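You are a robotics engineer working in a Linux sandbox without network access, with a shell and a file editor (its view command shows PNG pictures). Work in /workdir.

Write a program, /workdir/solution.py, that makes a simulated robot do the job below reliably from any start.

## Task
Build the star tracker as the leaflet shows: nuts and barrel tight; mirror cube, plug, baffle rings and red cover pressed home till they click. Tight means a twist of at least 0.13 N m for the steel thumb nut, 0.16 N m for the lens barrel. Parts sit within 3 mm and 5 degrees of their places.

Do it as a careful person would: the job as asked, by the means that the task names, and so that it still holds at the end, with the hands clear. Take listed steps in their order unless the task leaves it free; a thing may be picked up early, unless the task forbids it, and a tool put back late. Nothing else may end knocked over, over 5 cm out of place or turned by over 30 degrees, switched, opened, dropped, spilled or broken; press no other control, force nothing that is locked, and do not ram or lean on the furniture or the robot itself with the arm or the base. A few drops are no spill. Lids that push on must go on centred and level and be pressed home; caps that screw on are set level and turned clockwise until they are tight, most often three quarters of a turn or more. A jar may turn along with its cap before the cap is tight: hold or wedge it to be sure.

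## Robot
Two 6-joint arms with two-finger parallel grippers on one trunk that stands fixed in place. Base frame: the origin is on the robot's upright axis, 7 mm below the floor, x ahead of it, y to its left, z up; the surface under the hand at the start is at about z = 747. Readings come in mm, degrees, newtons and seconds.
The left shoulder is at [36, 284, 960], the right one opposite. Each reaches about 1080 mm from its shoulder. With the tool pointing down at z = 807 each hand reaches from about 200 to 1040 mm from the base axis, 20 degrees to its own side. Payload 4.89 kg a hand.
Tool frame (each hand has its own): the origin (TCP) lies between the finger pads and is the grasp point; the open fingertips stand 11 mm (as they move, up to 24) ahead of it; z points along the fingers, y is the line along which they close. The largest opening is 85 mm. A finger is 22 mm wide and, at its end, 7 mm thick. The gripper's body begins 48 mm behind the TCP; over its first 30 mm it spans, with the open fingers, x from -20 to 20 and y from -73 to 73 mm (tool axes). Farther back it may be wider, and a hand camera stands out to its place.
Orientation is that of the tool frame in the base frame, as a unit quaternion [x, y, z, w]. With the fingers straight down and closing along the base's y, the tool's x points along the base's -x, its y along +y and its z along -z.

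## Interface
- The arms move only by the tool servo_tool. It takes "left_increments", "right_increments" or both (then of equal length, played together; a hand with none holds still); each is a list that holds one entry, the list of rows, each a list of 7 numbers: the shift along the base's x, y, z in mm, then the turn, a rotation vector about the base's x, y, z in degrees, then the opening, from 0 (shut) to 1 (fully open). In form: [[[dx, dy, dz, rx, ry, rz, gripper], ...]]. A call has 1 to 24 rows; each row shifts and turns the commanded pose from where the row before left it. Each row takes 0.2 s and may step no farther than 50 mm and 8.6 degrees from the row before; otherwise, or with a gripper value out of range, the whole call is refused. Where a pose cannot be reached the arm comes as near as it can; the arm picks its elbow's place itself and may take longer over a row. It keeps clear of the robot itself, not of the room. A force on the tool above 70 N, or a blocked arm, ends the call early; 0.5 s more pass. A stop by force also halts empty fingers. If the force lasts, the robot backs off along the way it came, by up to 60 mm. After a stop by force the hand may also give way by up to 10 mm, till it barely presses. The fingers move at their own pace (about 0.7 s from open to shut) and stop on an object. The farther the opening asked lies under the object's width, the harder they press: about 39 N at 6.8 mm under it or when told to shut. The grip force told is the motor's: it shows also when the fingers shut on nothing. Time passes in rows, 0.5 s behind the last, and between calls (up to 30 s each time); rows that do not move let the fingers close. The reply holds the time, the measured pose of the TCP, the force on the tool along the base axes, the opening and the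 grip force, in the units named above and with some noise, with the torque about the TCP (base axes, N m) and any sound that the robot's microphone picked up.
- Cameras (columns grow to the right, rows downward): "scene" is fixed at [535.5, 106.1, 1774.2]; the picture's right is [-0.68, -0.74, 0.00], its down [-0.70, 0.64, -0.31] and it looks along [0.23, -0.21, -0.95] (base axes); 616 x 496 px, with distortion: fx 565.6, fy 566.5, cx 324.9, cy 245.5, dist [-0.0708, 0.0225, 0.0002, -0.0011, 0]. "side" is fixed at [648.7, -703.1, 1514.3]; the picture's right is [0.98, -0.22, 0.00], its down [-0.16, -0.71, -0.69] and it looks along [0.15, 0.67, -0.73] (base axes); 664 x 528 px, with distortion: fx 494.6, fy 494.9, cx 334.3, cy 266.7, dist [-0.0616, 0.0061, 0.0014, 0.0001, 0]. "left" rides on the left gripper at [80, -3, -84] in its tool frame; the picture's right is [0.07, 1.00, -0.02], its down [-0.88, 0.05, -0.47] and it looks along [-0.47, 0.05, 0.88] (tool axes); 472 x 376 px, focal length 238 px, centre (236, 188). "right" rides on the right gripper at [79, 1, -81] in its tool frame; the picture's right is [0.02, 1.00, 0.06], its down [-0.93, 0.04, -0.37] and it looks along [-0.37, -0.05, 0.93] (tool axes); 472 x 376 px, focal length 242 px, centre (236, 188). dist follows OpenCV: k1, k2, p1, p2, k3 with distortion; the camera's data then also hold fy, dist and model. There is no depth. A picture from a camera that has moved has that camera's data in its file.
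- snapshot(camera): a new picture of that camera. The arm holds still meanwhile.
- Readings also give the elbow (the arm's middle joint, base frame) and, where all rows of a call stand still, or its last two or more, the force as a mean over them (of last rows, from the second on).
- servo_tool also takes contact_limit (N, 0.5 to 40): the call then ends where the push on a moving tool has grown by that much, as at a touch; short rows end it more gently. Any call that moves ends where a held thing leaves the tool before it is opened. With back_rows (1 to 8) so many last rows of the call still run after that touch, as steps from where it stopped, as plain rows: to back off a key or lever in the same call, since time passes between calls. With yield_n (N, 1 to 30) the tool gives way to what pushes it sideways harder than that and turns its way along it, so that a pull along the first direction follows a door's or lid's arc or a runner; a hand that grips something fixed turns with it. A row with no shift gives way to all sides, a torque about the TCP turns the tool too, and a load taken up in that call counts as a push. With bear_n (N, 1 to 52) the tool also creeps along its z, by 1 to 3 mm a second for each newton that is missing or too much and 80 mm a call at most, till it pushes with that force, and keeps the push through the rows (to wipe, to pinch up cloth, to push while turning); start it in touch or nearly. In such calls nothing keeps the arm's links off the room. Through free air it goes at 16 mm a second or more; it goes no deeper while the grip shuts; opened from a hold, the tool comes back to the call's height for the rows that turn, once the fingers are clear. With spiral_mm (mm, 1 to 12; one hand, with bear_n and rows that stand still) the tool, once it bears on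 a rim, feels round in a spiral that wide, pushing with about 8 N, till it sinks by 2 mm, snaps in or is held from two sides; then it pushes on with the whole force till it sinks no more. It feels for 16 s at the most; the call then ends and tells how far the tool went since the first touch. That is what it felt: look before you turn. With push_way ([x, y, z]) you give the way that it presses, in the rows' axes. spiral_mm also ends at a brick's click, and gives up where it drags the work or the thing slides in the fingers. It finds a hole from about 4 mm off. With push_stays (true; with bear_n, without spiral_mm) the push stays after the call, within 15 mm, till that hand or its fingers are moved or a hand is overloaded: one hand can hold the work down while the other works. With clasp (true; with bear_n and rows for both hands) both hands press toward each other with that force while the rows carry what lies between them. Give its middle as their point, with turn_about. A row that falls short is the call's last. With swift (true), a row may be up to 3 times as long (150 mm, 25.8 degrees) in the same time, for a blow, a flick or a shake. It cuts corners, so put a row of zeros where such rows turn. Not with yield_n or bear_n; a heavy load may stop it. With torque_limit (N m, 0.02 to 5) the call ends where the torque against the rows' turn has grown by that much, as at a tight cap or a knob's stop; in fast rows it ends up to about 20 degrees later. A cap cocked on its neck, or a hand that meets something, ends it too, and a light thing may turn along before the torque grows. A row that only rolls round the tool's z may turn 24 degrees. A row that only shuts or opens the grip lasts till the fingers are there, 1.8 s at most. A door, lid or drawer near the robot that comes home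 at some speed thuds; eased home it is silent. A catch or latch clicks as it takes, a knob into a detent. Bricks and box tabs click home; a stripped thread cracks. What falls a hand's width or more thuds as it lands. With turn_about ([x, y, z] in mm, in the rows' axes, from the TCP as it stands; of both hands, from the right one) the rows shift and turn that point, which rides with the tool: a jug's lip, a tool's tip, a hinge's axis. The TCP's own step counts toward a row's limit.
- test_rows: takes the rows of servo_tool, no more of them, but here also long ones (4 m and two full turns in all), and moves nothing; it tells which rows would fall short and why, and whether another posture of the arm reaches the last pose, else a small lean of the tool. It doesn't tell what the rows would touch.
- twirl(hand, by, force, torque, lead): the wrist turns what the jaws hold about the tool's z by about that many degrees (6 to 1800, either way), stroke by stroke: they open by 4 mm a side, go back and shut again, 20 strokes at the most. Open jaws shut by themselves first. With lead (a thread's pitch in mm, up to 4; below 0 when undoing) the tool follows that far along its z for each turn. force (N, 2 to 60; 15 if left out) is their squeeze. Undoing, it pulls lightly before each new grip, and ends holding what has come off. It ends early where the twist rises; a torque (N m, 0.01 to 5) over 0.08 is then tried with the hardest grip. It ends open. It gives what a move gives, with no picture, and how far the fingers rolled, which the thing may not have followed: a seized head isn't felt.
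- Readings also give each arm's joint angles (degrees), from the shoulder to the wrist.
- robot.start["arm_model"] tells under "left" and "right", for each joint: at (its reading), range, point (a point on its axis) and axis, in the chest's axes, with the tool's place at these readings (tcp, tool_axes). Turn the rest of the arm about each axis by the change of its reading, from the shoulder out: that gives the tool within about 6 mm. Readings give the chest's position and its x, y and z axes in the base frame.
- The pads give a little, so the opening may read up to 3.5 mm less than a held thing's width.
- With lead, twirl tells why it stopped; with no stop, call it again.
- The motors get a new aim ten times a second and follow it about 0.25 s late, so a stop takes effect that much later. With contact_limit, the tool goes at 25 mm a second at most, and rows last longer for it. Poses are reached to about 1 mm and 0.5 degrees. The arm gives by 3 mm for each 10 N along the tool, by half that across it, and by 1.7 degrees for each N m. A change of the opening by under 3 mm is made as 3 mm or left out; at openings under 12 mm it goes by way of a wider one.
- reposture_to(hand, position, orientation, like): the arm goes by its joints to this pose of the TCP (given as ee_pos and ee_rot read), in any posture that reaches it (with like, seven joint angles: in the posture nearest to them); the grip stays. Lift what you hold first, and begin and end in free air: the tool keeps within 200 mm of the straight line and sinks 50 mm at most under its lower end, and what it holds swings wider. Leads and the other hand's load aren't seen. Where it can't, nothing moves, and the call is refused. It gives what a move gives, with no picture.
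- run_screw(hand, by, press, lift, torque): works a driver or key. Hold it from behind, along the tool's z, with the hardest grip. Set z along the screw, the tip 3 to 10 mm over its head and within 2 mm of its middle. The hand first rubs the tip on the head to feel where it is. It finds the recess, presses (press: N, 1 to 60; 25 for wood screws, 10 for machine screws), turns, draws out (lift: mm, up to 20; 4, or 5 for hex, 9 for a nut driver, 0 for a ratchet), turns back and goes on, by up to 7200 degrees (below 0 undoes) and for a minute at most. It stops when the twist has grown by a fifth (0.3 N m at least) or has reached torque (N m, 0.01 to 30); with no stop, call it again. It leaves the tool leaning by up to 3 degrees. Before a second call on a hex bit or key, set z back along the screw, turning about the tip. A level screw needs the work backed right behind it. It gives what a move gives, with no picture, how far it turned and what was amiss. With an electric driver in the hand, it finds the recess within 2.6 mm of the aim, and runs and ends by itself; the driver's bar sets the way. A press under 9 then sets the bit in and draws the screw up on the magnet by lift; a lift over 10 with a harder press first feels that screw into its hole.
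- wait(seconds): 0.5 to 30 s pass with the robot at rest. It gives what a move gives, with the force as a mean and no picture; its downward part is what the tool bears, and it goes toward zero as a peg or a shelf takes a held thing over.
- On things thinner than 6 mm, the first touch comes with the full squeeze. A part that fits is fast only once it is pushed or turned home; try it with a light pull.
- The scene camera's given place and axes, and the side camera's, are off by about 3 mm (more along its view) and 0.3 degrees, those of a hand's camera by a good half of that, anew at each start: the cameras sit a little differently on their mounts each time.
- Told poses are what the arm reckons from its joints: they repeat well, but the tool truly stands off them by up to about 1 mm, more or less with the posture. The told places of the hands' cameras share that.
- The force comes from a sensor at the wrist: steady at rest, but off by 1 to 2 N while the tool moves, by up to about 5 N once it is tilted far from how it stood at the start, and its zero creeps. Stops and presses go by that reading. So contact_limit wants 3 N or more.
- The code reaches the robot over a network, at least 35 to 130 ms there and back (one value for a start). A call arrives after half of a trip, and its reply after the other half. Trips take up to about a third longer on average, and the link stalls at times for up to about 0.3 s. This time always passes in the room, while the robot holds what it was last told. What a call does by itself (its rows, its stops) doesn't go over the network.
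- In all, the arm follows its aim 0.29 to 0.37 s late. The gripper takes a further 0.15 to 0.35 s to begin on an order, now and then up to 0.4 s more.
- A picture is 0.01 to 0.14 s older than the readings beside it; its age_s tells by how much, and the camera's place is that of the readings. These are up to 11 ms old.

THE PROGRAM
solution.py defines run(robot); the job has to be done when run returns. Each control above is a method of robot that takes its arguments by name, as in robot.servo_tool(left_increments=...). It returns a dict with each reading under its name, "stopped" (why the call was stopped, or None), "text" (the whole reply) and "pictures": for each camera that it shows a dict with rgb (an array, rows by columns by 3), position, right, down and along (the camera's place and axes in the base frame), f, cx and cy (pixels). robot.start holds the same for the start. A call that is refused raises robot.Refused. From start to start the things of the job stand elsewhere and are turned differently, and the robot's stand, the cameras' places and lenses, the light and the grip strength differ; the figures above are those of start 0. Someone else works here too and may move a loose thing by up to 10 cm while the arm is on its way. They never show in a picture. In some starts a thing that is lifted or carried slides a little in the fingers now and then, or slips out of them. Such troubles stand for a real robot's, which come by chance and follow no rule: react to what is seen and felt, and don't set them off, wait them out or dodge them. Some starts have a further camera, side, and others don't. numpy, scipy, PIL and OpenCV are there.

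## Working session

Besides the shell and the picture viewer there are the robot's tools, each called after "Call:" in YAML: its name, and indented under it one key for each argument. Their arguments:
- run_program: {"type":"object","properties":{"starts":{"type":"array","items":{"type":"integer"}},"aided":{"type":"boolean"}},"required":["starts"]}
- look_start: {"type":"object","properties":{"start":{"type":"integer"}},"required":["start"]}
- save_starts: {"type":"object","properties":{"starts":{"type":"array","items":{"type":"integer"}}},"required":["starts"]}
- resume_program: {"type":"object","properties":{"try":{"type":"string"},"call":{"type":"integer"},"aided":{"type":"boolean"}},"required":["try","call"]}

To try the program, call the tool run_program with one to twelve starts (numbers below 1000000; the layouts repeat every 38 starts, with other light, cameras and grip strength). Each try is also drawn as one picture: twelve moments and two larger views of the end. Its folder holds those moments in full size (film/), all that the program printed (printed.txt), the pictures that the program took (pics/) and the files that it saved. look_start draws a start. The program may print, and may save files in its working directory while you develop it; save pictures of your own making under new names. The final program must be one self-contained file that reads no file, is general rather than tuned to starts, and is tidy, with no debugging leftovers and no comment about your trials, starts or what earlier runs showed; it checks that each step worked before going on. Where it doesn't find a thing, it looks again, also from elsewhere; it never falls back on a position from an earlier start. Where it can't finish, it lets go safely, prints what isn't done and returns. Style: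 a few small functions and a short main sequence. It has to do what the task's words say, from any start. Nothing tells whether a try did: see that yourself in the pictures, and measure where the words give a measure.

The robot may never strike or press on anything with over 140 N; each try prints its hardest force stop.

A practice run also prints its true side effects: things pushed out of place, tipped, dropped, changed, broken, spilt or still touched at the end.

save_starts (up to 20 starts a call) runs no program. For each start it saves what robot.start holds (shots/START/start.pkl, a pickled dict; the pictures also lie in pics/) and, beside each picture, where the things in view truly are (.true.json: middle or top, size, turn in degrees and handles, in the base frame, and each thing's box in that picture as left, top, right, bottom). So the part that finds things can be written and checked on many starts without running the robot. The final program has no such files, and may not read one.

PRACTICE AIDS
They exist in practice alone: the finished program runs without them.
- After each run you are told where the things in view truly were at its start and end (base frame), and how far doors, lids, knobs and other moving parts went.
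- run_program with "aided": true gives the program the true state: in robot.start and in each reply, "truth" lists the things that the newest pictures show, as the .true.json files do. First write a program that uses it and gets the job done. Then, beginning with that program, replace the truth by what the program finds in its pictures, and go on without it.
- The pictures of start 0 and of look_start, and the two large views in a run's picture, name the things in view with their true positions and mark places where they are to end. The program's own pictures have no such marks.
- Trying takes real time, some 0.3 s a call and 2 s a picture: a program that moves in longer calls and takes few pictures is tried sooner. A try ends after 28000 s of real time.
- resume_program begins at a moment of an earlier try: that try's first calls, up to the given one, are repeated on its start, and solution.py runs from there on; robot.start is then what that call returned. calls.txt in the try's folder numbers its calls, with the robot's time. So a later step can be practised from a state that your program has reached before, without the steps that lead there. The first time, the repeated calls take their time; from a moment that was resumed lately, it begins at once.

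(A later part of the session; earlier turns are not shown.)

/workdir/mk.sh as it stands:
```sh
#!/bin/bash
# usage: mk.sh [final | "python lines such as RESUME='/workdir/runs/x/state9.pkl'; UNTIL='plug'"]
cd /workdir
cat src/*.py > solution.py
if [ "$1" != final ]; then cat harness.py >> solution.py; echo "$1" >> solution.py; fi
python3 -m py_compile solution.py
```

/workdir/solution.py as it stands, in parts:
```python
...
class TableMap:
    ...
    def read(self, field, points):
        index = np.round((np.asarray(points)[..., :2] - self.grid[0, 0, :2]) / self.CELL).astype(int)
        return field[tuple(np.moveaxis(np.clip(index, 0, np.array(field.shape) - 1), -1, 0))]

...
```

```bash
cd /workdir && cat src/e_handling.py
```

```text
# ---------------------------------------------------------------- picking up and setting down

Grasp = namedtuple("Grasp", "cost hand pos rot width opening ready")
HOVER = 42.0
# Pitches of the tool in a part's frame: to stand it up from its side, to shift it so, to tip it off its head.
SIDEWAYS, ACROSS, BACKWARDS = -60, -90, -145
PITCHES = (0, -12, 12, -22, 22, -32, 32, -42, SIDEWAYS, ACROSS, BACKWARDS)


def grip_pose(body, grip, yaw, pitch):
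    """The tool's pose for a grip; a pitched finger takes the part with its lower corner."""
    rot, angle = body.rot * tool(yaw - body.yaw, pitch), np.radians(pitch)
    contact = body.at([grip.x, 0, grip.tip + 5 * abs(np.sin(angle))])
    pad = np.array([0, 0, -2] if pitch in (SIDEWAYS, ACROSS) else [6 * np.sign(np.sin(2 * angle)), 0, 0])
    return contact - rot.apply(pad + tip_lead(grip.width * body.scale) * UP), rot


def fitters(bench, part):
    """The hands that can fit a part."""
    if part is HOUSING:
        return bench.hands
    over = bench.housing.at(part.seat) + (part.entry + part.grips[0].tip + 50) * UP
    return bench.hands[:1] if part is PLUG else [hand for hand in bench.hands if hand.reaches(over, DOWN, 4)]


def plan_grasp(bench, part):
    """The best way to take a part; `ready` tells whether it can be fitted from that grasp."""
    body, grasps = bench.bodies[part.name], []
    for pitch, hand, grip in product(PITCHES, bench.hands, part.grips):
        ready = pitch == 0 and body.upright and grip is part.grips[0] and hand in fitters(bench, part)
        base = (12 * (not ready) + 12 * (pitch == ACROSS) + abs(pitch) / 10 + max(0, pitch) / 10
                + 2 * (grip is not part.grips[0]) + 2 * hand.resting)
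        if any(grasp.cost < base for grasp in grasps):
            continue
        for yaw in bool(grip.period) * body.yaw + grip.yaw + np.arange(0, 360, grip.period or 15):
            (pos, rot), width = grip_pose(body, grip, yaw, pitch), grip.width * body.scale
            sunk = bench.floor(body.middle) + 0.5 - (pos + rot.apply(gripper_points(width)))[:, 2].min()
            pos, lean = pos + max(0, sunk) * UP, slant(rot.apply(-UP))
            if lean > 45 or sunk > 3 or not hand.reaches(pos, rot) or not hand.reaches(pos + HOVER * UP, rot, 4):
                continue
            spare, _, roll = hand.posture(pos, rot)
            effort = (abs(roll) / 150 + swing(rot, hand.rot) / 170 + max(0, 25 - spare) / 10
                      + lean / 10 + 3 * max(0, sunk) + 30 * abs(rot.apply([0, 1, 0])[2]))
            snags = sum(level_distance(p, pos) < 12 and abs(r.apply([0, 1, 0]) @ rot.apply([0, 1, 0])) > 0.9
                        for p, r in bench.snags)
            for slack in (12, 6):
                room = bench.clearance(pos + rot.apply(gripper_points(width + slack, width)), part.name)
                cost = base + effort + 15 * snags + (12 - slack) / 3 + max(0, 5 - room) + 8 * max(0, 1.5 - room)
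                grasps.append(Grasp(cost, hand, pos, rot, width, width + slack, ready))
    if not grasps:
        bench.lose(part, body.pos)
        raise Trouble(f"the {part.name} is out of reach")
    return min(grasps, key=lambda grasp: grasp.cost)


def approach(bench, part):
    """Brings a hand over a part and measures it from there; gives the grasp."""
    if part.name not in bench.bodies:
        bench.find(part)
    grasp = plan_grasp(bench, part)
    for looks_left in (2, 1, 0):
        hand = grasp.hand
        bench.park(but=hand)
        hand.opening = min(FULL_OPENING, grasp.width + 45)
        bench.travel(hand, grasp.pos + HOVER * UP, grasp.rot)
        if looks_left and bench.bodies[part.name].upright:
            bench.inspect(hand.view(), part)
            grasp = plan_grasp(bench, part)
        if grasp.hand is hand and swing(grasp.rot, hand.rot) < 35:
            break
    return grasp


def seize(bench, part, body, grasp, tolerance=3.0):
    """Lowers the fingers round a part and grips it."""
    hand = grasp.hand
    over = body.skin[:, 2].max() + 6 + tip_lead(0) - grasp.pos[2]
    hand.opening = grasp.opening
    bench.lose(part, body.pos)
    hand.move(grasp.pos + min(HOVER, over + 12) * UP, grasp.rot, 15)
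    hand.move(grasp.pos + min(HOVER, over) * UP, grasp.rot, 15)
    hand.touch(grasp.pos - hand.pos, 5, 4)
    bench.snags.append((grasp.pos, grasp.rot))
    if hand.pos[2] > grasp.pos[2] + 2:
        raise Trouble(f"the fingers met something beside the {part.name}")
    hand.jaws(0)
    if abs(hand.width - grasp.width) > tolerance:
        raise Trouble(f"the fingers missed the {part.name}")
    bench.snags.pop()
    if grasp.ready and not part.shape.period:
        body.rot = turn(hand.yaw)
    hand.part, hand.load, hand.squeezed = part, body.relative_to(hand.pos, hand.rot), hand.width
    if grasp.ready:
        hand.load.pos[1], hand.load.rot = 0, DOWN.inv() * turn(90 * round((180 - hand.load.yaw) / 90))
    return hand


def lift(hand):
    hand.move(hand.pos + 20 * UP, step=8)
    if not hand.has_load():
        raise Trouble(f"the {hand.part.name} slipped out")


def landing_pose(hand, spot, yaw):
    """The tool's pose with its load on a spot: upright, or on its side if it is not held by its top end."""
    if hand.grip_pitch < 75:
        return hand.pose_for(spot, turn(yaw))
    rot = tool(yaw, 90 - hand.grip_pitch)
    load = hand.load.carried(spot, rot)
    return 2 * spot - np.r_[load.middle[:2], load.skin[:, 2].min()], rot


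def set_down(bench, hand, spot, yaw):
    part, (pos, rot) = hand.part, landing_pose(hand, spot, yaw)
    bench.travel(hand, pos + 14 * UP, rot, contact_limit=15)
    hand.touch(-20 * UP)
    if not hand.has_load():
        raise Trouble(f"the {part.name} slipped out")
    bench.bodies[part.name], hand.part = Body(hand.load.shape, spot, turn(yaw), bench.scale), None
    if hand.held.lean > 30:
        bench.lose(part, spot)
    hand.jaws(hand.width + 12)
    hand.move(hand.pos + 30 * UP, step=15)


def free_spots(bench):
    """Places on the table or on a tray's floor, each with its distance from the nearest thing."""
    spots = bench.map.grid[::6, ::6].reshape(-1, 3)
    spots = spots[(bench.map.read(bench.map.to_edge, spots) > 50) & (bench.map.read(bench.map.to_leaflet, spots) > 90)]
    gaps = [body.gaps(spots)[0].min(axis=0) for body in bench.trays + list(bench.bodies.values())]
    return spots, np.min(gaps + [bench.map.read(bench.map.to_edge, spots)], axis=0)


def can_land(bench, hand, spot, yaw):
    """Whether the load can be set down so, and be gripped anew there by a hand that can fit it."""
    part, (pos, rot) = hand.part, landing_pose(hand, spot, yaw)
    new_rot = tool(yaw * (part is PLUG)) if hand.grip_pitch < 75 else tool(yaw, 90 + SIDEWAYS)
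    new_pos = hand.load.carried(pos, rot).at(part.grips[0].tip * UP) - new_rot.apply(tip_lead(hand.width) * UP)
    return (hand.reaches(pos, rot, 20) and hand.reaches(pos + HOVER * UP, rot, 20)
            and any(taker.reaches(new_pos + HOVER * UP, new_rot, 30) and abs(taker.posture(new_pos, new_rot)[2]) < 140
                    for taker in fitters(bench, part) or [hand])
            and bench.clearance(pos + rot.apply(gripper_points(hand.width + 14))) > 4
            and bench.clearance(new_pos + new_rot.apply(gripper_points(hand.width))) > 8)


def landing_place(bench, hand, blocked):
    """The nearest place that has room for the load, away from the blocked ones: (spot, yaw)."""
    spots, room = free_spots(bench)
    need = max(hand.load.shape.radius + 8, hand.part.grips[0].width / 2 + 24)
    order = np.argsort(level_distance(spots, hand.pos) + 20 * np.maximum(0, need + 6 - room))
    yaws = sorted(range(0, 360, 30), key=lambda yaw: swing(landing_pose(hand, hand.pos, yaw)[1], hand.rot))
    for spot, yaw in product(spots[order], yaws):
        spot = np.r_[spot[:2], bench.floor(spot)]
        if all(level_distance(spot, other) > 50 for other in blocked) and can_land(bench, hand, spot, yaw):
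            return spot, yaw
    raise Trouble(f"no room to set the {hand.part.name} down")


def put_aside(bench, hand):
    """Sets the load down where there is room for it; gives the spot."""
    blocked = []
    while True:
        spot, yaw = landing_place(bench, hand, blocked)
        try:
            set_down(bench, hand, spot, yaw)
            return spot
        except Trouble:
            if not hand.has_load() or len(blocked) > 2:
                raise
        blocked.append(spot)
        lift(hand)


def fetch(bench, part):
    """Takes a part in the grasp that it is fitted from; gives the hand."""
    for _ in range(4):
        grasp = approach(bench, part)
        hand = seize(bench, part, bench.bodies[part.name], grasp)
        lift(hand)
        if grasp.ready:
            return hand
        put_aside(bench, hand)
    raise Trouble(f"no upright grasp on the {part.name}")


# ---------------------------------------------------------------- setting up

def backing_pose(housing, gap):
    """Where the right hand's fingertips back the wall opposite the plug."""
    rot = tool(housing.yaw - 90, 25)
    return housing.at([PLUG.seat[0], 28 + gap, 25]) - rot.apply([-11, 0, tip_lead(24)]), rot


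def place_merit(bench, body):
    """How well a pose suits the housing: clear all round, and if possible in reach of both hands."""
    outline = body.at(1.03 * body.shape.solids[0].rim(10)[0])
    edge = bench.map.read(bench.map.to_edge, outline).min()
    gap, backing = min(edge, bench.clearance(outline)), backing_pose(body, 8)
    if gap < 2 or not bench.hands[1].reaches(backing[0] + HOVER * UP, backing[1], 25):
        return -np.inf
    plugging = body.at([PLUG.seat[0], -70, 42]), tool(body.yaw + 90)
    room = min(bench.clearance(pos + rot.apply(gripper_points(40))) for pos, rot in (backing, plugging))
    reach = min(hand.posture(body.pos + height * UP, DOWN)[0] for hand, height in zip(bench.hands, (170, 235)))
    return (min(gap, 20) + 0.15 * min(edge, 70) + 0.4 * min(reach, 70) + 30 * (reach > 10) + 2 * min(room, 8)
            - 0.1 * abs(wrap(body.yaw - 180)))


def work_place(bench):
    """The best pose for the housing with its socket towards the left hand."""
    spots, room = free_spots(bench)
    spots = [np.r_[spot[:2], bench.table] for spot in spots[room > 46]
             if all(level_distance(spot, hand.shoulder) < 1060 for hand in bench.hands)]
    spots = [spot for spot in spots
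             if bench.floor(spot) == bench.table and bench.hands[0].reaches(spot + 170 * UP, DOWN, 10)
             and any(hand.reaches(spot + 235 * UP, DOWN, 10) for hand in bench.hands)]
    places = [Body(HOUSING.shape, spot, turn(yaw), bench.scale) for spot, yaw in product(spots, range(135, 226, 15))]
    merit, place = best_offer((place_merit(bench, place), place) for place in places)
    if place is None or merit == -np.inf:
        raise Trouble("no place for the housing that both hands reach")
    return place


def measure_housing(bench, view, body):
    """Fits the housing in a close view while its height is unsure: (support, body)."""
    rises = np.outer((-6, -3, 0, 3, 6), UP)
    _, seen = best_offer(bench.spot(HOUSING.shape, view, body.pos + rise * UP, 35) for rise in range(-24, 33, 8))
    support, seen = best_fit(seen or body, view, rises, shift=(3, 3, 5), spans=WIDE_SPANS)
    if bench.surveyed:  # it has been carried, and may have slipped and come to lean on something
        spots = level_grid(body.pos, 36, 4, bench.table + 2).reshape(-1, 3)
        offers = [best_fit(guess, view, **ANY_ATTITUDE)
                  for guess in [*search_tumbled(HOUSING.shape, [view], spots, bench.scale, 12), seen]]
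        return best_fit(best_offer(offers)[1], view, rises, **ANY_ATTITUDE)
    return support, seen


def sight_housing(bench):
    """Finds the housing from afar and measures it from close by; gives the place it was seen from."""
    for count, table_map in enumerate(bench.overviews()):
        if count == 0 and not bench.surveyed:
            bench.map = table_map
        _, body = best_offer(table_map.find(HOUSING.shape, bench.table, bench.scale))
        if body is None or not bench.is_possible(body):
            continue
        bench.bodies[HOUSING.name], bench.trays = body, bench.trays if bench.surveyed else bench.map.trays(body)
        grasp = plan_grasp(bench, HOUSING)
        bench.park(but=grasp.hand)
        grasp.hand.opening = FULL_OPENING
        bench.travel(grasp.hand, grasp.pos + (1.3 + 0.5 * bench.surveyed) * HOVER * UP, grasp.rot)
        view = grasp.hand.view()
        support, bench.bodies[HOUSING.name] = measure_housing(bench, view, body)
        if support >= 0.6:
            return view.eye
    raise Trouble("the housing cannot be seen")


def take_housing(bench):
    grasp = plan_grasp(bench, HOUSING)
    bench.park(but=grasp.hand)
    bench.travel(grasp.hand, grasp.pos + HOVER * UP, grasp.rot)
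    return seize(bench, HOUSING, bench.housing, grasp._replace(opening=74), tolerance=7)


def gauge_scale(bench, hand, eye):
    """The gripped housing's width gives the parts' scale, and so its distance from the eye and the table's height."""
    bench.scale, body = hand.width / HOUSING.grips[0].width, hand.held
    body = Body(body.shape, eye + (body.pos - eye) * bench.scale / body.scale, body.rot, bench.scale)
    bench.table, hand.load = body.pos[2], body.relative_to(hand.pos, hand.rot)


def map_parts(bench, housing):
    """Corrects the scene camera by the housing's measured place, then finds the trays and the parts."""
    view = bench.map.view
    _, seen = best_offer(search(housing.shape, view, [housing.pos], 40, bench.table, bench.scale, 1.5))
    if seen is None or best_fit(seen, view)[0] < SURE:
        raise Trouble("the housing has been moved")
    bench.scene_trim[:3] += view.told_axes @ (housing.pos - seen.pos)
    if level_distance(housing.pos, seen.pos) > 16:
        raise Trouble("the housing may have been moved")
    bench.map = TableMap(view, bench.table + 8)
    bench.bodies[HOUSING.name], bench.trays = housing, bench.map.trays(housing)
    bench.survey(bench.map)
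    del bench.bodies[HOUSING.name]


def check_housing(bench, view):
    """Measures the housing anew; tells whether the view shows it clearly."""
    def measured(guess):
        return best_fit(guess, view, np.vstack([AROUND, 2.2 * AROUND[1:]]), spans=WIDE_SPANS)

    support, seen = measured(bench.housing)
    if support < 0.65:
        guesses = search(seen.shape, view, [bench.housing.pos], 110, bench.table, bench.scale, 1.6, 3)
        support, seen = best_offer([(support, seen)] + [measured(guess) for _, guess in guesses])
    if support > 0.55:
        bench.bodies[HOUSING.name] = seen
    return support > 0.55


def feel_height(bench, hand):
    """Touches the housing's top to learn the table's height."""
    top = bench.housing.at([0, 0, 40]) + tip_lead(40) * UP
    hand.opening = 39 * bench.scale
    bench.travel(hand, top + 10 * UP, tool(bench.housing.yaw + 180))
    if not hand.touch(-20 * UP, step=2):
        raise Trouble("the housing is not under the fingers")
    rise = hand.pos[2] - top[2]
    bench.table += rise
    for body in bench.trays + list(bench.bodies.values()):
        body.pos[2] += rise


def calibrate(bench, hand):
    """Looks at the housing from all round to learn how the hand's camera sits."""
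    views = bench.look_round(hand, bench.housing.pos, (105, 150, 105, 130))
    if fit(bench.housing, views, trim=CAMERA_PLAY, spans=(12, 10, 8, 6, 5, 4, 3, 2, 2, 1.5)) < 0.65:
        hand.trim[:] = 0
        raise Trouble("the views of the housing disagree")


def set_up(bench):
    """Finds all parts, stands the housing where both hands can work, and calibrates."""
    eye = sight_housing(bench)
    hand = take_housing(bench)
    if not bench.surveyed:
        gauge_scale(bench, hand, eye)
        map_parts(bench, hand.held)
    place = work_place(bench)
    lift(hand)
    set_down(bench, hand, place.pos, place.yaw)
    hand.move(hand.pos + 20 * UP)
    if not check_housing(bench, hand.view()):
        raise Trouble("the housing is not where it was set down")
    feel_height(bench, hand)
    for hand in sorted(bench.hands, key=lambda hand: hand.name == "left"):
        calibrate(bench, hand)
    bench.survey_anew({})
```

```bash
cd /workdir && cat src/f_fitting.py; cat harness.py
```

```text
# ---------------------------------------------------------------- fitting

def seat_pose(bench, hand):
    """The tool's pose with its load in the seat, turned as little as the part allows."""
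    part, housing = hand.part, bench.housing
    poses = [hand.pose_for(housing.at(part.seat), housing.rot * turn(part.yaw + yaw))
             for yaw in range(0, 360, part.shape.period or 180)]
    return min(poses, key=lambda pose: swing(pose[1], tool(housing.yaw + 170)))


def check_load(hand, view, pass_mark):
    """Looks how the load sits in the fingers, and allows for it if it has slid down."""
    if not hand.has_load():
        raise Trouble(f"the {hand.part.name} slipped out")
    held = hand.held
    options = dict(shift=(0, 0.5, 2), tilt=(0.5, 2, 0.5), scale=0.02, axes=hand.rot.as_matrix().T, spans=WIDE_SPANS)
    support, seen = best_fit(held, view, AROUND[:1], **options)
    slid_support, slid = best_fit(held, view, np.outer((-3, -6), UP), **options)
    if slid_support > support + 0.15:
        support, seen = slid_support, slid
    slide = held.pos[2] - seen.pos[2]
    if support < pass_mark or slide < -2.5 or swing(seen.rot, held.rot) > 6:
        raise Trouble(f"the {hand.part.name} sits askew in the fingers")
    if slide > 2.2:
        hand.load.pos[2] += slide


def line_up(bench, hand, way):
    """Holds the load just short of its seat, which it enters along `way`; gives the tool's place at the seat."""
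    entry = hand.part.entry * bench.scale
    for _ in range(3):
        aim, rot = seat_pose(bench, hand)
        bench.travel(hand, aim - (entry + 12) * way + 12 * UP, rot)
        view = hand.view()
        check_load(hand, view, bench.pass_mark)
        view.screens.append(hand.held)
        if not check_housing(bench, view):
            _, seen = best_offer(bench.photograph().find(bench.housing.shape, bench.table, bench.scale))
            bench.bodies[HOUSING.name] = seen or bench.housing
            continue
        pos, rot = seat_pose(bench, hand)
        if level_distance(pos, aim) < 15:
            for gap in (12, 7, 3):
                hand.move(pos - (entry + gap) * way, rot, 8)
            return pos
    raise Trouble("the housing is not where it was")


def dip(hand, depth):
    """Lowers the load till it bears; gives the level way from its axis to where it bears."""
    force, torque = hand.force, hand.torque
    hand.touch((depth - 4 - hand.pos[2]) * UP)
    hand.press(8)
    torque = hand.torque - torque - np.cross(hand.held.pos - hand.pos, hand.force - force) / 1000
    return unit(np.cross(UP, torque))


def lower_into_seat(bench, hand):
    """Finds the seat by touch: by dips that step off the rim where the load has caught, else in a spiral."""
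    part, aim = hand.part, line_up(bench, hand, -UP)
    depth, clear = aim[2] + part.proud * bench.scale, aim[2] + part.entry * bench.scale + 3

    def is_in():
        return hand.pos[2] < depth + 2.5 or bench.clicked

    caught = dip(hand, depth)
    for _ in range(6 * (part in STACKED)):
        if not is_in():
            aim = aim - 0.6 * caught
            hand.move(np.r_[aim[:2], max(clear, hand.pos[2] + 2)], step=5)
            caught = dip(hand, depth)
    if not is_in() and hand.slide < 2.5:  # a part that has slid to the fingertips would be pushed out of them
        hand.press(20 if part.clicks else 10, -UP, spiral_mm=3)
        hand.press(8)
    if not is_in() or not hand.has_load():
        hand.move(np.r_[hand.pos[:2], max(clear, hand.pos[2]) + 3], step=5)
        raise Trouble(f"the {part.name} did not go in")


def stroke(hand, angle, rate, **options):
    """Grips, turns clockwise and lets go; gives whether the twist rose to its limit, and the twist borne at rest."""
    gap = hand.opening
    hand.roll(min(angle, 158 - hand.posture(hand.pos, hand.rot)[2]), 22)
    hand.jaws(0)
    stopped = hand.roll(-angle, rate, **options)
    wound = hand.torque[2]
    hand.jaws(gap)
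    return "torque" in (stopped or ""), wound - hand.torque[2]


def screw_down(bench, hand, part):
    """Runs a part down its thread quickly, then tightens it slowly; tells whether it ends tight."""
    grip = part.grips[0]
    hand.jaws(grip.width * bench.scale + 8)
    hand.move(*grip_pose(bench.seated, grip, hand.yaw, 0), step=8)
    if not any(stroke(hand, 315, 20, torque_limit=SNUG)[0] for _ in range(14)):
        return False
    stroke(hand, 50, 3, torque_limit=TIGHT)
    firm = any(stroke(hand, 30, 2, torque_limit=limit)[0] for limit in (TIGHT, part.twist + 0.02))
    # A stopped stroke swings back a little, so short plain ones come last.
    return any(stroke(hand, 4, 2)[1] > part.twist + 0.015 for _ in range(4)) or firm


def press_home(bench, hand, part):
    """Rests the fingertips on a seated part and presses if it has not clicked; gives how much too high it stood."""
    width = part.grips[0].width
    height = max(solid.high for solid in part.shape.solids if abs(2 * solid.half[1] - width) < 1)
    opening = 0 if part in (CUBE, COVER) else max(12, width * bench.scale - (8 if part is MOUNT else 13))
    top = bench.seated.at([0, 0, height]) + tip_lead(opening) * UP
    hand.move(np.r_[top[:2], max(top[2], hand.pos[2] + height - part.grips[0].tip) + 7], step=10)
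    hand.jaws(opening)
    hand.touch(top - 5 * UP - hand.pos, step=2)
    excess = hand.pos[2] - top[2]
    for force in TIP_PRESSES:
        if part.clicks and not bench.clicked and -3 < hand.pos[2] - top[2] < 7:
            hand.press(force)
    hand.opening += 4
    hand.move(hand.pos + 15 * UP, step=15)
    return excess


def set_in(bench, hand, part):
    """Puts the load into its seat from above and lets go of it."""
    lower_into_seat(bench, hand)
    sliding = hand.pos[2] - 7
    for force in GRIP_PRESSES:
        if part.clicks and not bench.clicked and hand.pos[2] > sliding:
            hand.press(force)
    if part.twist:
        hand.roll(-90, 15, torque_limit=0.1)
    hand.relax()
    release(bench, hand)


def release(bench, hand):
    seat = np.r_[hand.held.pos[:2], bench.housing.at(hand.part.seat)[2]]
    bench.fitter, bench.seated = hand, Body(hand.part.shape, seat, bench.housing.rot, bench.scale)
    hand.part = None
    hand.jaws(hand.width + 8)


def push_plug(bench, hand, way):
    """Pushes the plug, straight and ever harder, while the other hand backs the housing; then lets go."""
    backer, unloaded = bench.hands[1], hand.force
    backer.opening = 24
    bench.travel(backer, *backing_pose(bench.housing, 6))
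    backer.touch(-9 * way, 3, 1)
    hand.touch(12 * way, 3, 1)
    for force in PLUG_PRESSES:
        if not bench.clicked:
            aside = hand.force - unloaded
            hand.press(force, way, 0.25 * (aside - (aside @ way) * way))
    hand.relax()
    backer.move(backer.pos + 10 * way)
    bench.park(but=hand)
    release(bench, hand)
    hand.move(hand.pos + 50 * UP, step=10)


def plug_in(bench, hand, part):
    way = heading(bench.housing.yaw + part.yaw)
    line_up(bench, hand, way)
    push_plug(bench, hand, way)


def plug_in_again(bench, hand, part):
    """Grips a plug that has not clicked afresh; pushes it on if it is half in, else lines it up anew."""
    grip, hand.opening = part.grips[0], FULL_OPENING
    bench.lose(part, bench.seated.pos)
    bench.seated = None
    bench.travel(hand, bench.housing.at(part.seat) + 90 * UP, hand.rot)
    view = hand.view()
    check_housing(bench, view)
    seat = Body(part.shape, bench.housing.at(part.seat), turn(bench.housing.yaw + part.yaw), bench.scale)
    support, body = best_fit(seat, view, np.outer((0, -3, -6, -9), (1, 0, 0)))
    if support < SURE:
        raise Trouble("the plug is not at its socket")
    width = grip.width * bench.scale
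    seize(bench, part, body, Grasp(0, hand, *grip_pose(body, grip, seat.yaw, 0), width, width + 10, True))
    if level_distance(body.pos, seat.pos) < 4.5:
        return push_plug(bench, hand, heading(seat.yaw))
    hand.move(hand.pos - 12 * heading(seat.yaw), step=3)
    return plug_in(bench, hand, part)


def take_back(bench, hand, part, excess):
    """Takes a part that sits too high out of its seat again."""
    body, bench.seated = bench.seated.carried(excess * UP, turn(0)), None
    width = part.grips[0].width * bench.scale
    hand.roll(-150 - hand.posture(hand.pos, hand.rot)[2], 22)
    grasp = Grasp(0, hand, *grip_pose(body, part.grips[0], body.yaw + 90 * np.ceil((hand.yaw - body.yaw) / 90), 0),
                  width, width + 12, True)
    seize(bench, part, body, grasp)
    if part.twist:
        hand.roll(150 - hand.posture(hand.pos, hand.rot)[2], 15)
    if hand.touch(8 * UP):
        release(bench, hand)


def make_fast(bench, hand, part):
    """Screws or presses a part in its seat home; tells whether it is there and holds."""
    tight = not part.twist or screw_down(bench, hand, part)
    excess = press_home(bench, hand, part)
    if part.clicks and bench.clicked:
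        return True
    if excess > 1.8:
        take_back(bench, hand, part, excess)
    elif excess < -2.5:
        bench.seated = None
    return tight and -2.5 < excess < (0.7 if part.clicks else 1.8)


def build_in(bench, part):
    if bench.seated is None:
        hand = fetch(bench, part)
        (plug_in if part is PLUG else set_in)(bench, hand, part)
    elif part is PLUG and not bench.clicked:
        plug_in_again(bench, bench.fitter, part)
    if not (bench.clicked if part is PLUG else make_fast(bench, bench.fitter, part)):
        raise Trouble(f"the {part.name} is not home")
    bench.seated, bench.snags = None, []
    for hand in bench.hands:
        hand.clicks = 0
    bench.housing.shape = Shape(360, *bench.housing.shape.solids, *(s.moved(*part.seat) for s in part.shape.solids))


def recover(bench):
    """Empties the hands and lifts them clear; what they held is looked at afresh."""
    for hand in bench.hands:
        if hand.resting:
            continue
        hand.play([STILL])
        part, near = hand.part, hand.pos
        if hand.has_load() and hand.held.pos[2] > bench.table + 5:
            near = put_aside(bench, hand)
        else:
            hand.part = None
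            hand.jaws(hand.width + 8)
            hand.move(hand.pos + 30 * UP, step=10)
        if part is not None:
            bench.lose(part, near)


def attempt(bench, step, *arguments):
    for count in range(ATTEMPTS):
        bench.pass_mark = LIKELY if count else SURE
        try:
            step(bench, *arguments)
            return True
        except Trouble as trouble:
            print("Trying again:", trouble)
        try:
            recover(bench)
        except Trouble as trouble:
            print("While letting go:", trouble)
    return False


def run(robot):
    bench = Bench(robot)
    if attempt(bench, set_up):
        while bench.to_do and attempt(bench, build_in, bench.to_do[0]):
            bench.to_do.pop(0)
    attempt(bench, Bench.park)
    missing = ", ".join(part.name for part in bench.to_do)
    print(f"Not done: {missing}" if missing else "The star tracker is built.")

# ---- practice harness
import pickle, os, time, sys, io, traceback
np.set_printoptions(precision=1,suppress=True,linewidth=170)
class Recorder:
    def __init__(s,robot,n=0,log=True):
        s.r,s.n,s.start,s.Refused,s.clock=robot,n,robot.start,robot.Refused,0
        s.f=open('log.pkl' if log else os.devnull,'wb'); pickle.dump((n,'start',{},robot.start),s.f)
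    def __getattr__(s,k):
        def call(**a):
            r=getattr(s.r,k)(**a); s.n+=1; s.clock=r.get('clock',s.clock)
            pickle.dump((s.n,k,a,r),s.f); s.f.flush()
            if r.get('heard'): say('HEARD',r['heard'])
            return r
        return call
REC=None
def say(*a): print(f'[{REC.n} {REC.clock:.0f}s]' if REC else '',*a)
def short(x):
    if isinstance(x,Part): return x.name
    if isinstance(x,Grasp): return f'{x.hand.name} c{x.cost:.1f} {x.pos} {x.hand.lean_and_yaw(x.pos,x.rot)[[0,1,3]]} o{x.opening-x.width:.0f} {x.ready}'
    if isinstance(x,Body): return f'{x.pos}/{x.yaw:.1f}'+(f'/L{x.lean:.0f}' if x.lean>0.5 else '')
    if isinstance(x,Shape): return next((p.name for p in STEPS if p.shape is x),'H')
    if isinstance(x,Hand): return f'{x.name[0]}{x.pos}w{x.width}'
    if isinstance(x,float): return f'{x:.2f}'
    if isinstance(x,tuple): return ' '.join(map(short,x))
    return str(x) if isinstance(x,(str,int,bool,np.ndarray)) else ''
def trace(owner,name,when=lambda *a,**k:True,extra=lambda *a,**k:''):
    f=owner[name] if isinstance(owner,dict) else getattr(owner,name)
    def g(*a,**k):
        r=f(*a,**k)
        if when(*a,**k): say(name,short(a),k or '','->',short(r),extra(*a,**k))
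        return r
    owner.__setitem__(name,g) if isinstance(owner,dict) else setattr(owner,name,g)
_fit=fit
def fit(body,views,*a,**k):
    p,r=body.pos.copy(),body.rot; s=_fit(body,views,*a,**k); who=sys._getframe(1).f_code.co_name
    if who in FITLOG: say('fit',who,short(body),'d',body.pos-p,(body.rot*r.inv()).as_rotvec(degrees=True),f'sup {s:.2f}',(views[0].trim[:3],body.scale) if who in('calibrate',) else '')
    return s
FITLOG=('calibrate','take_housing','check_load')
_best_fit=best_fit
def best_fit(body,*a,**k):
    s,B=_best_fit(body,*a,**k); who=sys._getframe(1).f_code.co_name
    if FITLOG and who in('check_load','check_housing','map_parts','sight_housing'): say('best',who,short(B),'d',B.pos-body.pos,(B.rot*body.rot.inv()).as_rotvec(degrees=True),f'sup {s:.2f}')
    return s,B
def traces():
    G=globals()
    for n in ('plan_grasp','seize','press_home','work_place','set_down','feel_height','line_up','dip'): trace(G,n)
    trace(Bench,'spot',lambda s,sh,v,n,slack:slack>10); trace(Arm,'press',extra=lambda s,*a,**k:f'{s.force} {s.reply[s.name+"_ft_torque"]}'); trace(Arm,'roll',lambda s,a,r,**k:k and (s.reply['stopped'] or r<10),lambda s,*a,**k:(s.reply[s.name+'_ft_torque'][2],s.reply[s.name+'_joint angles'][-1]))
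    trace(Bench,'examine'); trace(G,'check_load',extra=lambda h,*a:f'slide {h.slide:.1f}')
    trace(Bench,'survey',extra=lambda s,m:{p.name:short(s.bodies.get(p.name)) for p in STEPS})
class Saver(pickle.Pickler):
    def persistent_id(s,o):
        if isinstance(o,Recorder): return ('robot',0)
        if isinstance(o,type) and globals().get(o.__name__) is o: return ('class',o.__name__)
        for i,p in enumerate([HOUSING]+STEPS):
            if o is p: return ('part',i)
            if o is p.shape: return ('shape',i)
class Loader(pickle.Unpickler):
    def persistent_load(s,k):
        return REC if k[0]=='robot' else globals()[k[1]] if k[0]=='class' else ([HOUSING]+STEPS)[k[1]] if k[0]=='part' else ([HOUSING]+STEPS)[k[1]].shape
_run,_attempt=run,attempt
def attempt(bench,step,*a):
    global RESUME
    key=a[0].name if a else step.__name__
    if RESUME:
        n,at,b=Loader(open(RESUME,'rb')).load()
        if at!=key: return True
        bench.__dict__.update(b.__dict__); REC.n=n
        REC.start=dict(REC.start,pictures=pickle.load(open(os.path.dirname(RESUME)+'/log.pkl','rb'))[3]['pictures']); RESUME=None
        for h in bench.hands: h.reply=REC.start
    say('=====',key,time.strftime('%H:%M:%S'),f'cpu {time.process_time():.0f}')
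    if LIVE: Saver(open(f'state{REC.n}.pkl','wb')).dump((REC.n,key,bench))
    if key==UNTIL: raise SystemExit
    return _attempt(bench,step,*a)
def run(robot):
    global REC
    REC=Recorder(robot,log=LIVE); traces(); out=sys.stdout
    if LIVE: sys.stdout=open('out.txt','w',buffering=1)
    try: _run(REC)
    except SystemExit: pass
    except Exception: print(traceback.format_exc(limit=-2))
    finally:
        sys.stdout=out
        if LIVE: print(''.join(l.replace('Trying again: the ','').replace('arm fell short: stopped in','').split(';')[0].rstrip()[:150]+' | ' for l in open('out.txt') if not l.startswith('['))[-900:])
LIVE=True; UNTIL=None; RESUME=None
```

```bash
cd /workdir && grep -n -B32 -A12 "did not go in" runs/035_start189/out.txt | cut -c1-200
```

```text
143-[316 662s] best check_load [762.6 -27.5 837.1]/-14.4/L1 d [ 0.   0.2 -0.7] [-0.3 -0.5 -0. ] sup 0.80
144-[316 662s] best check_load [762.6 -27.6 837. ]/-14.4/L1 d [ 0.   0.1 -0.8] [-0.2 -0.3  0. ] sup 0.81
145-[316 662s] check_load l[761.8 -27.4 868.4]w34.1  0.45  ->  slide 0.5
146-[319 665s] line_up  l[762.9 -27.1 847.3]w34.1 [-0. -0. -1.]  -> [762.7 -27.4 838.9] 
147-[321 669s] press l[763.3 -27.2 839.2]w34.1 8  ->  [-0.7  1.   8.5] [0.0, 0.13, 0.01]
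148-[321 669s] dip l[763.3 -27.2 839.2]w34.1 838.91  -> [-1.  -0.1  0. ] 
149-[327 677s] press_home  l[764.  -27.2 862.1]w24.7 blue lens cell  -> -0.22 
150-[327 677s] ===== red lens cell 22:48:10 cpu 62
151-[327 677s] plan_grasp  red lens cell  -> left c0.1 [816.7 305.1 769.8] [0. 0. 0.] o12 True 
152-[329 681s] spot  red lens cell  [816.7 305.1 739.7] 15  -> 0.77 [816.7 305.3 739.7]/0.0 
153-[329 681s] plan_grasp  red lens cell  -> left c0.0 [816.7 305.3 769.8] [0. 0. 0.] o12 True 
154-[333 686s] seize  red lens cell [816.7 305.3 739.7]/0.0 left c0.0 [816.7 305.3 769.8] [0. 0. 0.] o12 True  -> l[816.  306.1 769.5]w34.1 
155-[336 691s] best check_load [763.8 -27.9 847.4]/-14.7/L1 d [ 0.1  0.2 -0.9] [ 0.1  1.  -0. ] sup 0.80
156-[336 691s] best check_load [763.8 -27.9 847.4]/-14.7/L1 d [ 0.1  0.2 -1. ] [-0.   0.6 -0. ] sup 0.77
157-[336 691s] check_load l[763.2 -27.7 878.2]w34.1  0.45  ->  slide -0.3
158-[339 695s] line_up  l[763.3 -27.3 857.3]w34.1 [-0. -0. -1.]  -> [763.2 -27.4 848.6] 
159-[341 699s] press l[763.5 -27.1 852. ]w34.1 8  ->  [-1.2  0.8  7.7] [-0.1, 0.04, -0.02]
160-[341 699s] dip l[763.5 -27.1 852. ]w34.1 848.57  -> [ 0.8 -0.6  0. ] 
161-[344 703s] press l[763.2 -27.4 851.9]w34.1 8  ->  [1.8 0.7 8. ] [-0.06, -0.09, -0.02]
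162-[344 703s] dip l[763.2 -27.4 851.9]w34.1 848.57  -> [ 0.7  0.7 -0. ] 
163-[347 708s] press l[762.9 -27.4 852. ]w34.1 8  ->  [2.3 0.5 7.8] [-0.02, -0.02, 0.04]
164-[347 708s] dip l[762.9 -27.4 852. ]w34.1 848.57  -> [ 0.5  0.8 -0. ] 
165-[350 713s] press l[761.7 -27.6 852.3]w34.1 8  ->  [2.5 0.5 7.5] [0.0, -0.15, 0.01]
166-[350 713s] dip l[761.7 -27.6 852.3]w34.1 848.57  -> [ 1.  -0.2  0. ] 
167-[353 717s] press l[761.4 -27.6 852.4]w34.1 8  ->  [3.5 0.5 7. ] [-0.01, -0.16, 0.02]
168-[353 717s] dip l[761.4 -27.6 852.4]w34.1 848.57  -> [ 1.   0.2 -0. ] 
169-[356 722s] press l[760.9 -27.9 852.7]w34.1 8  ->  [3.8 0.5 6.8] [0.02, -0.23, 0.0]
170-[356 722s] dip l[760.9 -27.9 852.7]w34.1 848.57  -> [ 0.4  0.9 -0. ] 
171-[359 726s] press l[760.7 -28.  852.6]w34.1 8  ->  [3.6 2.3 7.3] [0.04, -0.09, 0.0]
172-[359 726s] dip l[760.7 -28.  852.6]w34.1 848.57  -> [ 0.7 -0.7  0. ] 
173-[360 743s] press l[760.6 -28.2 851.3]w34.1 10 [-0. -0. -1.] {'spiral_mm': 3} ->  [5.3 2.5 8.2] [0.1, -0.14, -0.04]
174-[361 745s] press l[760.6 -28.4 851.3]w34.1 8  ->  [3.2 0.7 8.9] [0.03, -0.08, -0.04]
175:Trying again: the red lens cell did not go in
176-[367 760s] set_down  l[ 698.8 -111.6  797.7]w46.1 [ 699.6 -111.6  735.4] 0  ->  
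177-[377 784s] examine  red lens cell [ 699.6 -111.6  735.4]  -> 0.85 [ 698.5 -111.6  735.4]/-0.1 
178-[379 800s] survey    ->  {'detector board': '', 'lens mount': '', 'far thumb nut': '', 'near thumb nut': '', 'plug': '', 'mirror cube': '', 'purple lens cell': '', 'green lens cell': '', 'blue len
179-[379 800s] plan_grasp  red lens cell  -> right c2.1 [ 698.5 -111.6  765.5] [ 0.  0. 15.] o12 True 
180-[381 808s] spot  red lens cell  [ 698.5 -111.6  735.4] 15  -> 0.83 [ 698.  -111.6  735.4]/0.0 
181-[381 808s] plan_grasp  red lens cell  -> right c0.0 [ 698.  -111.6  765.5] [ 0.  0. 15.] o12 True 
182-[385 813s] seize  red lens cell [ 698.  -111.6  735.4]/14.8 right c0.0 [ 698.  -111.6  765.5] [ 0.  0. 15.] o12 True  -> r[ 698.9 -112.2  765.2]w34.1 
183-[388 818s] best check_load [763.  -26.7 849.3]/-14.4/L1 d [0.1 0.3 0.5] [-0.1  0.3  0. ] sup 0.88
184-[388 818s] best check_load [763.  -26.7 849.2]/-14.3/L1 d [0.1 0.3 0.3] [-0.   0.6  0. ] sup 0.89
185-[388 818s] check_load r[763.8 -27.3 878.7]w34.1  0.32  ->  slide -0.3
186-[391 822s] line_up  r[763.8 -27.7 857.8]w34.1 [-0. -0. -1.]  -> [764.2 -27.8 848.6] 
187-[393 825s] press r[763.9 -27.4 849.1]w34.1 8  ->  [-1.7 -0.4  7.4] [0.08, -0.01, 0.01]
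```

```bash
cd /workdir && ./mk.sh final && awk 'length>120' solution.py; python3 -m pyflakes solution.py 2>&1 | head; python3 - <<'E'
import ast,re
src=open('solution.py').read()
t=ast.parse(src)
names=set()
for n in ast.walk(t):
    if isinstance(n,(ast.FunctionDef,ast.ClassDef)): names.add(n.name)
    if isinstance(n,ast.Name) and isinstance(n.ctx,ast.Store): names.add(n.id)
    if isinstance(n,ast.Attribute) and isinstance(n.ctx,ast.Store): names.add(n.attr)
    if isinstance(n,ast.arg): names.add(n.arg)
print([n for n in names if len(re.findall(r'\b'+n+r'\b',src))<2])
E
wc solution.py
```

```text
python3.13: No module named pyflakes
[]
 1687 10018 81871 solution.py
```

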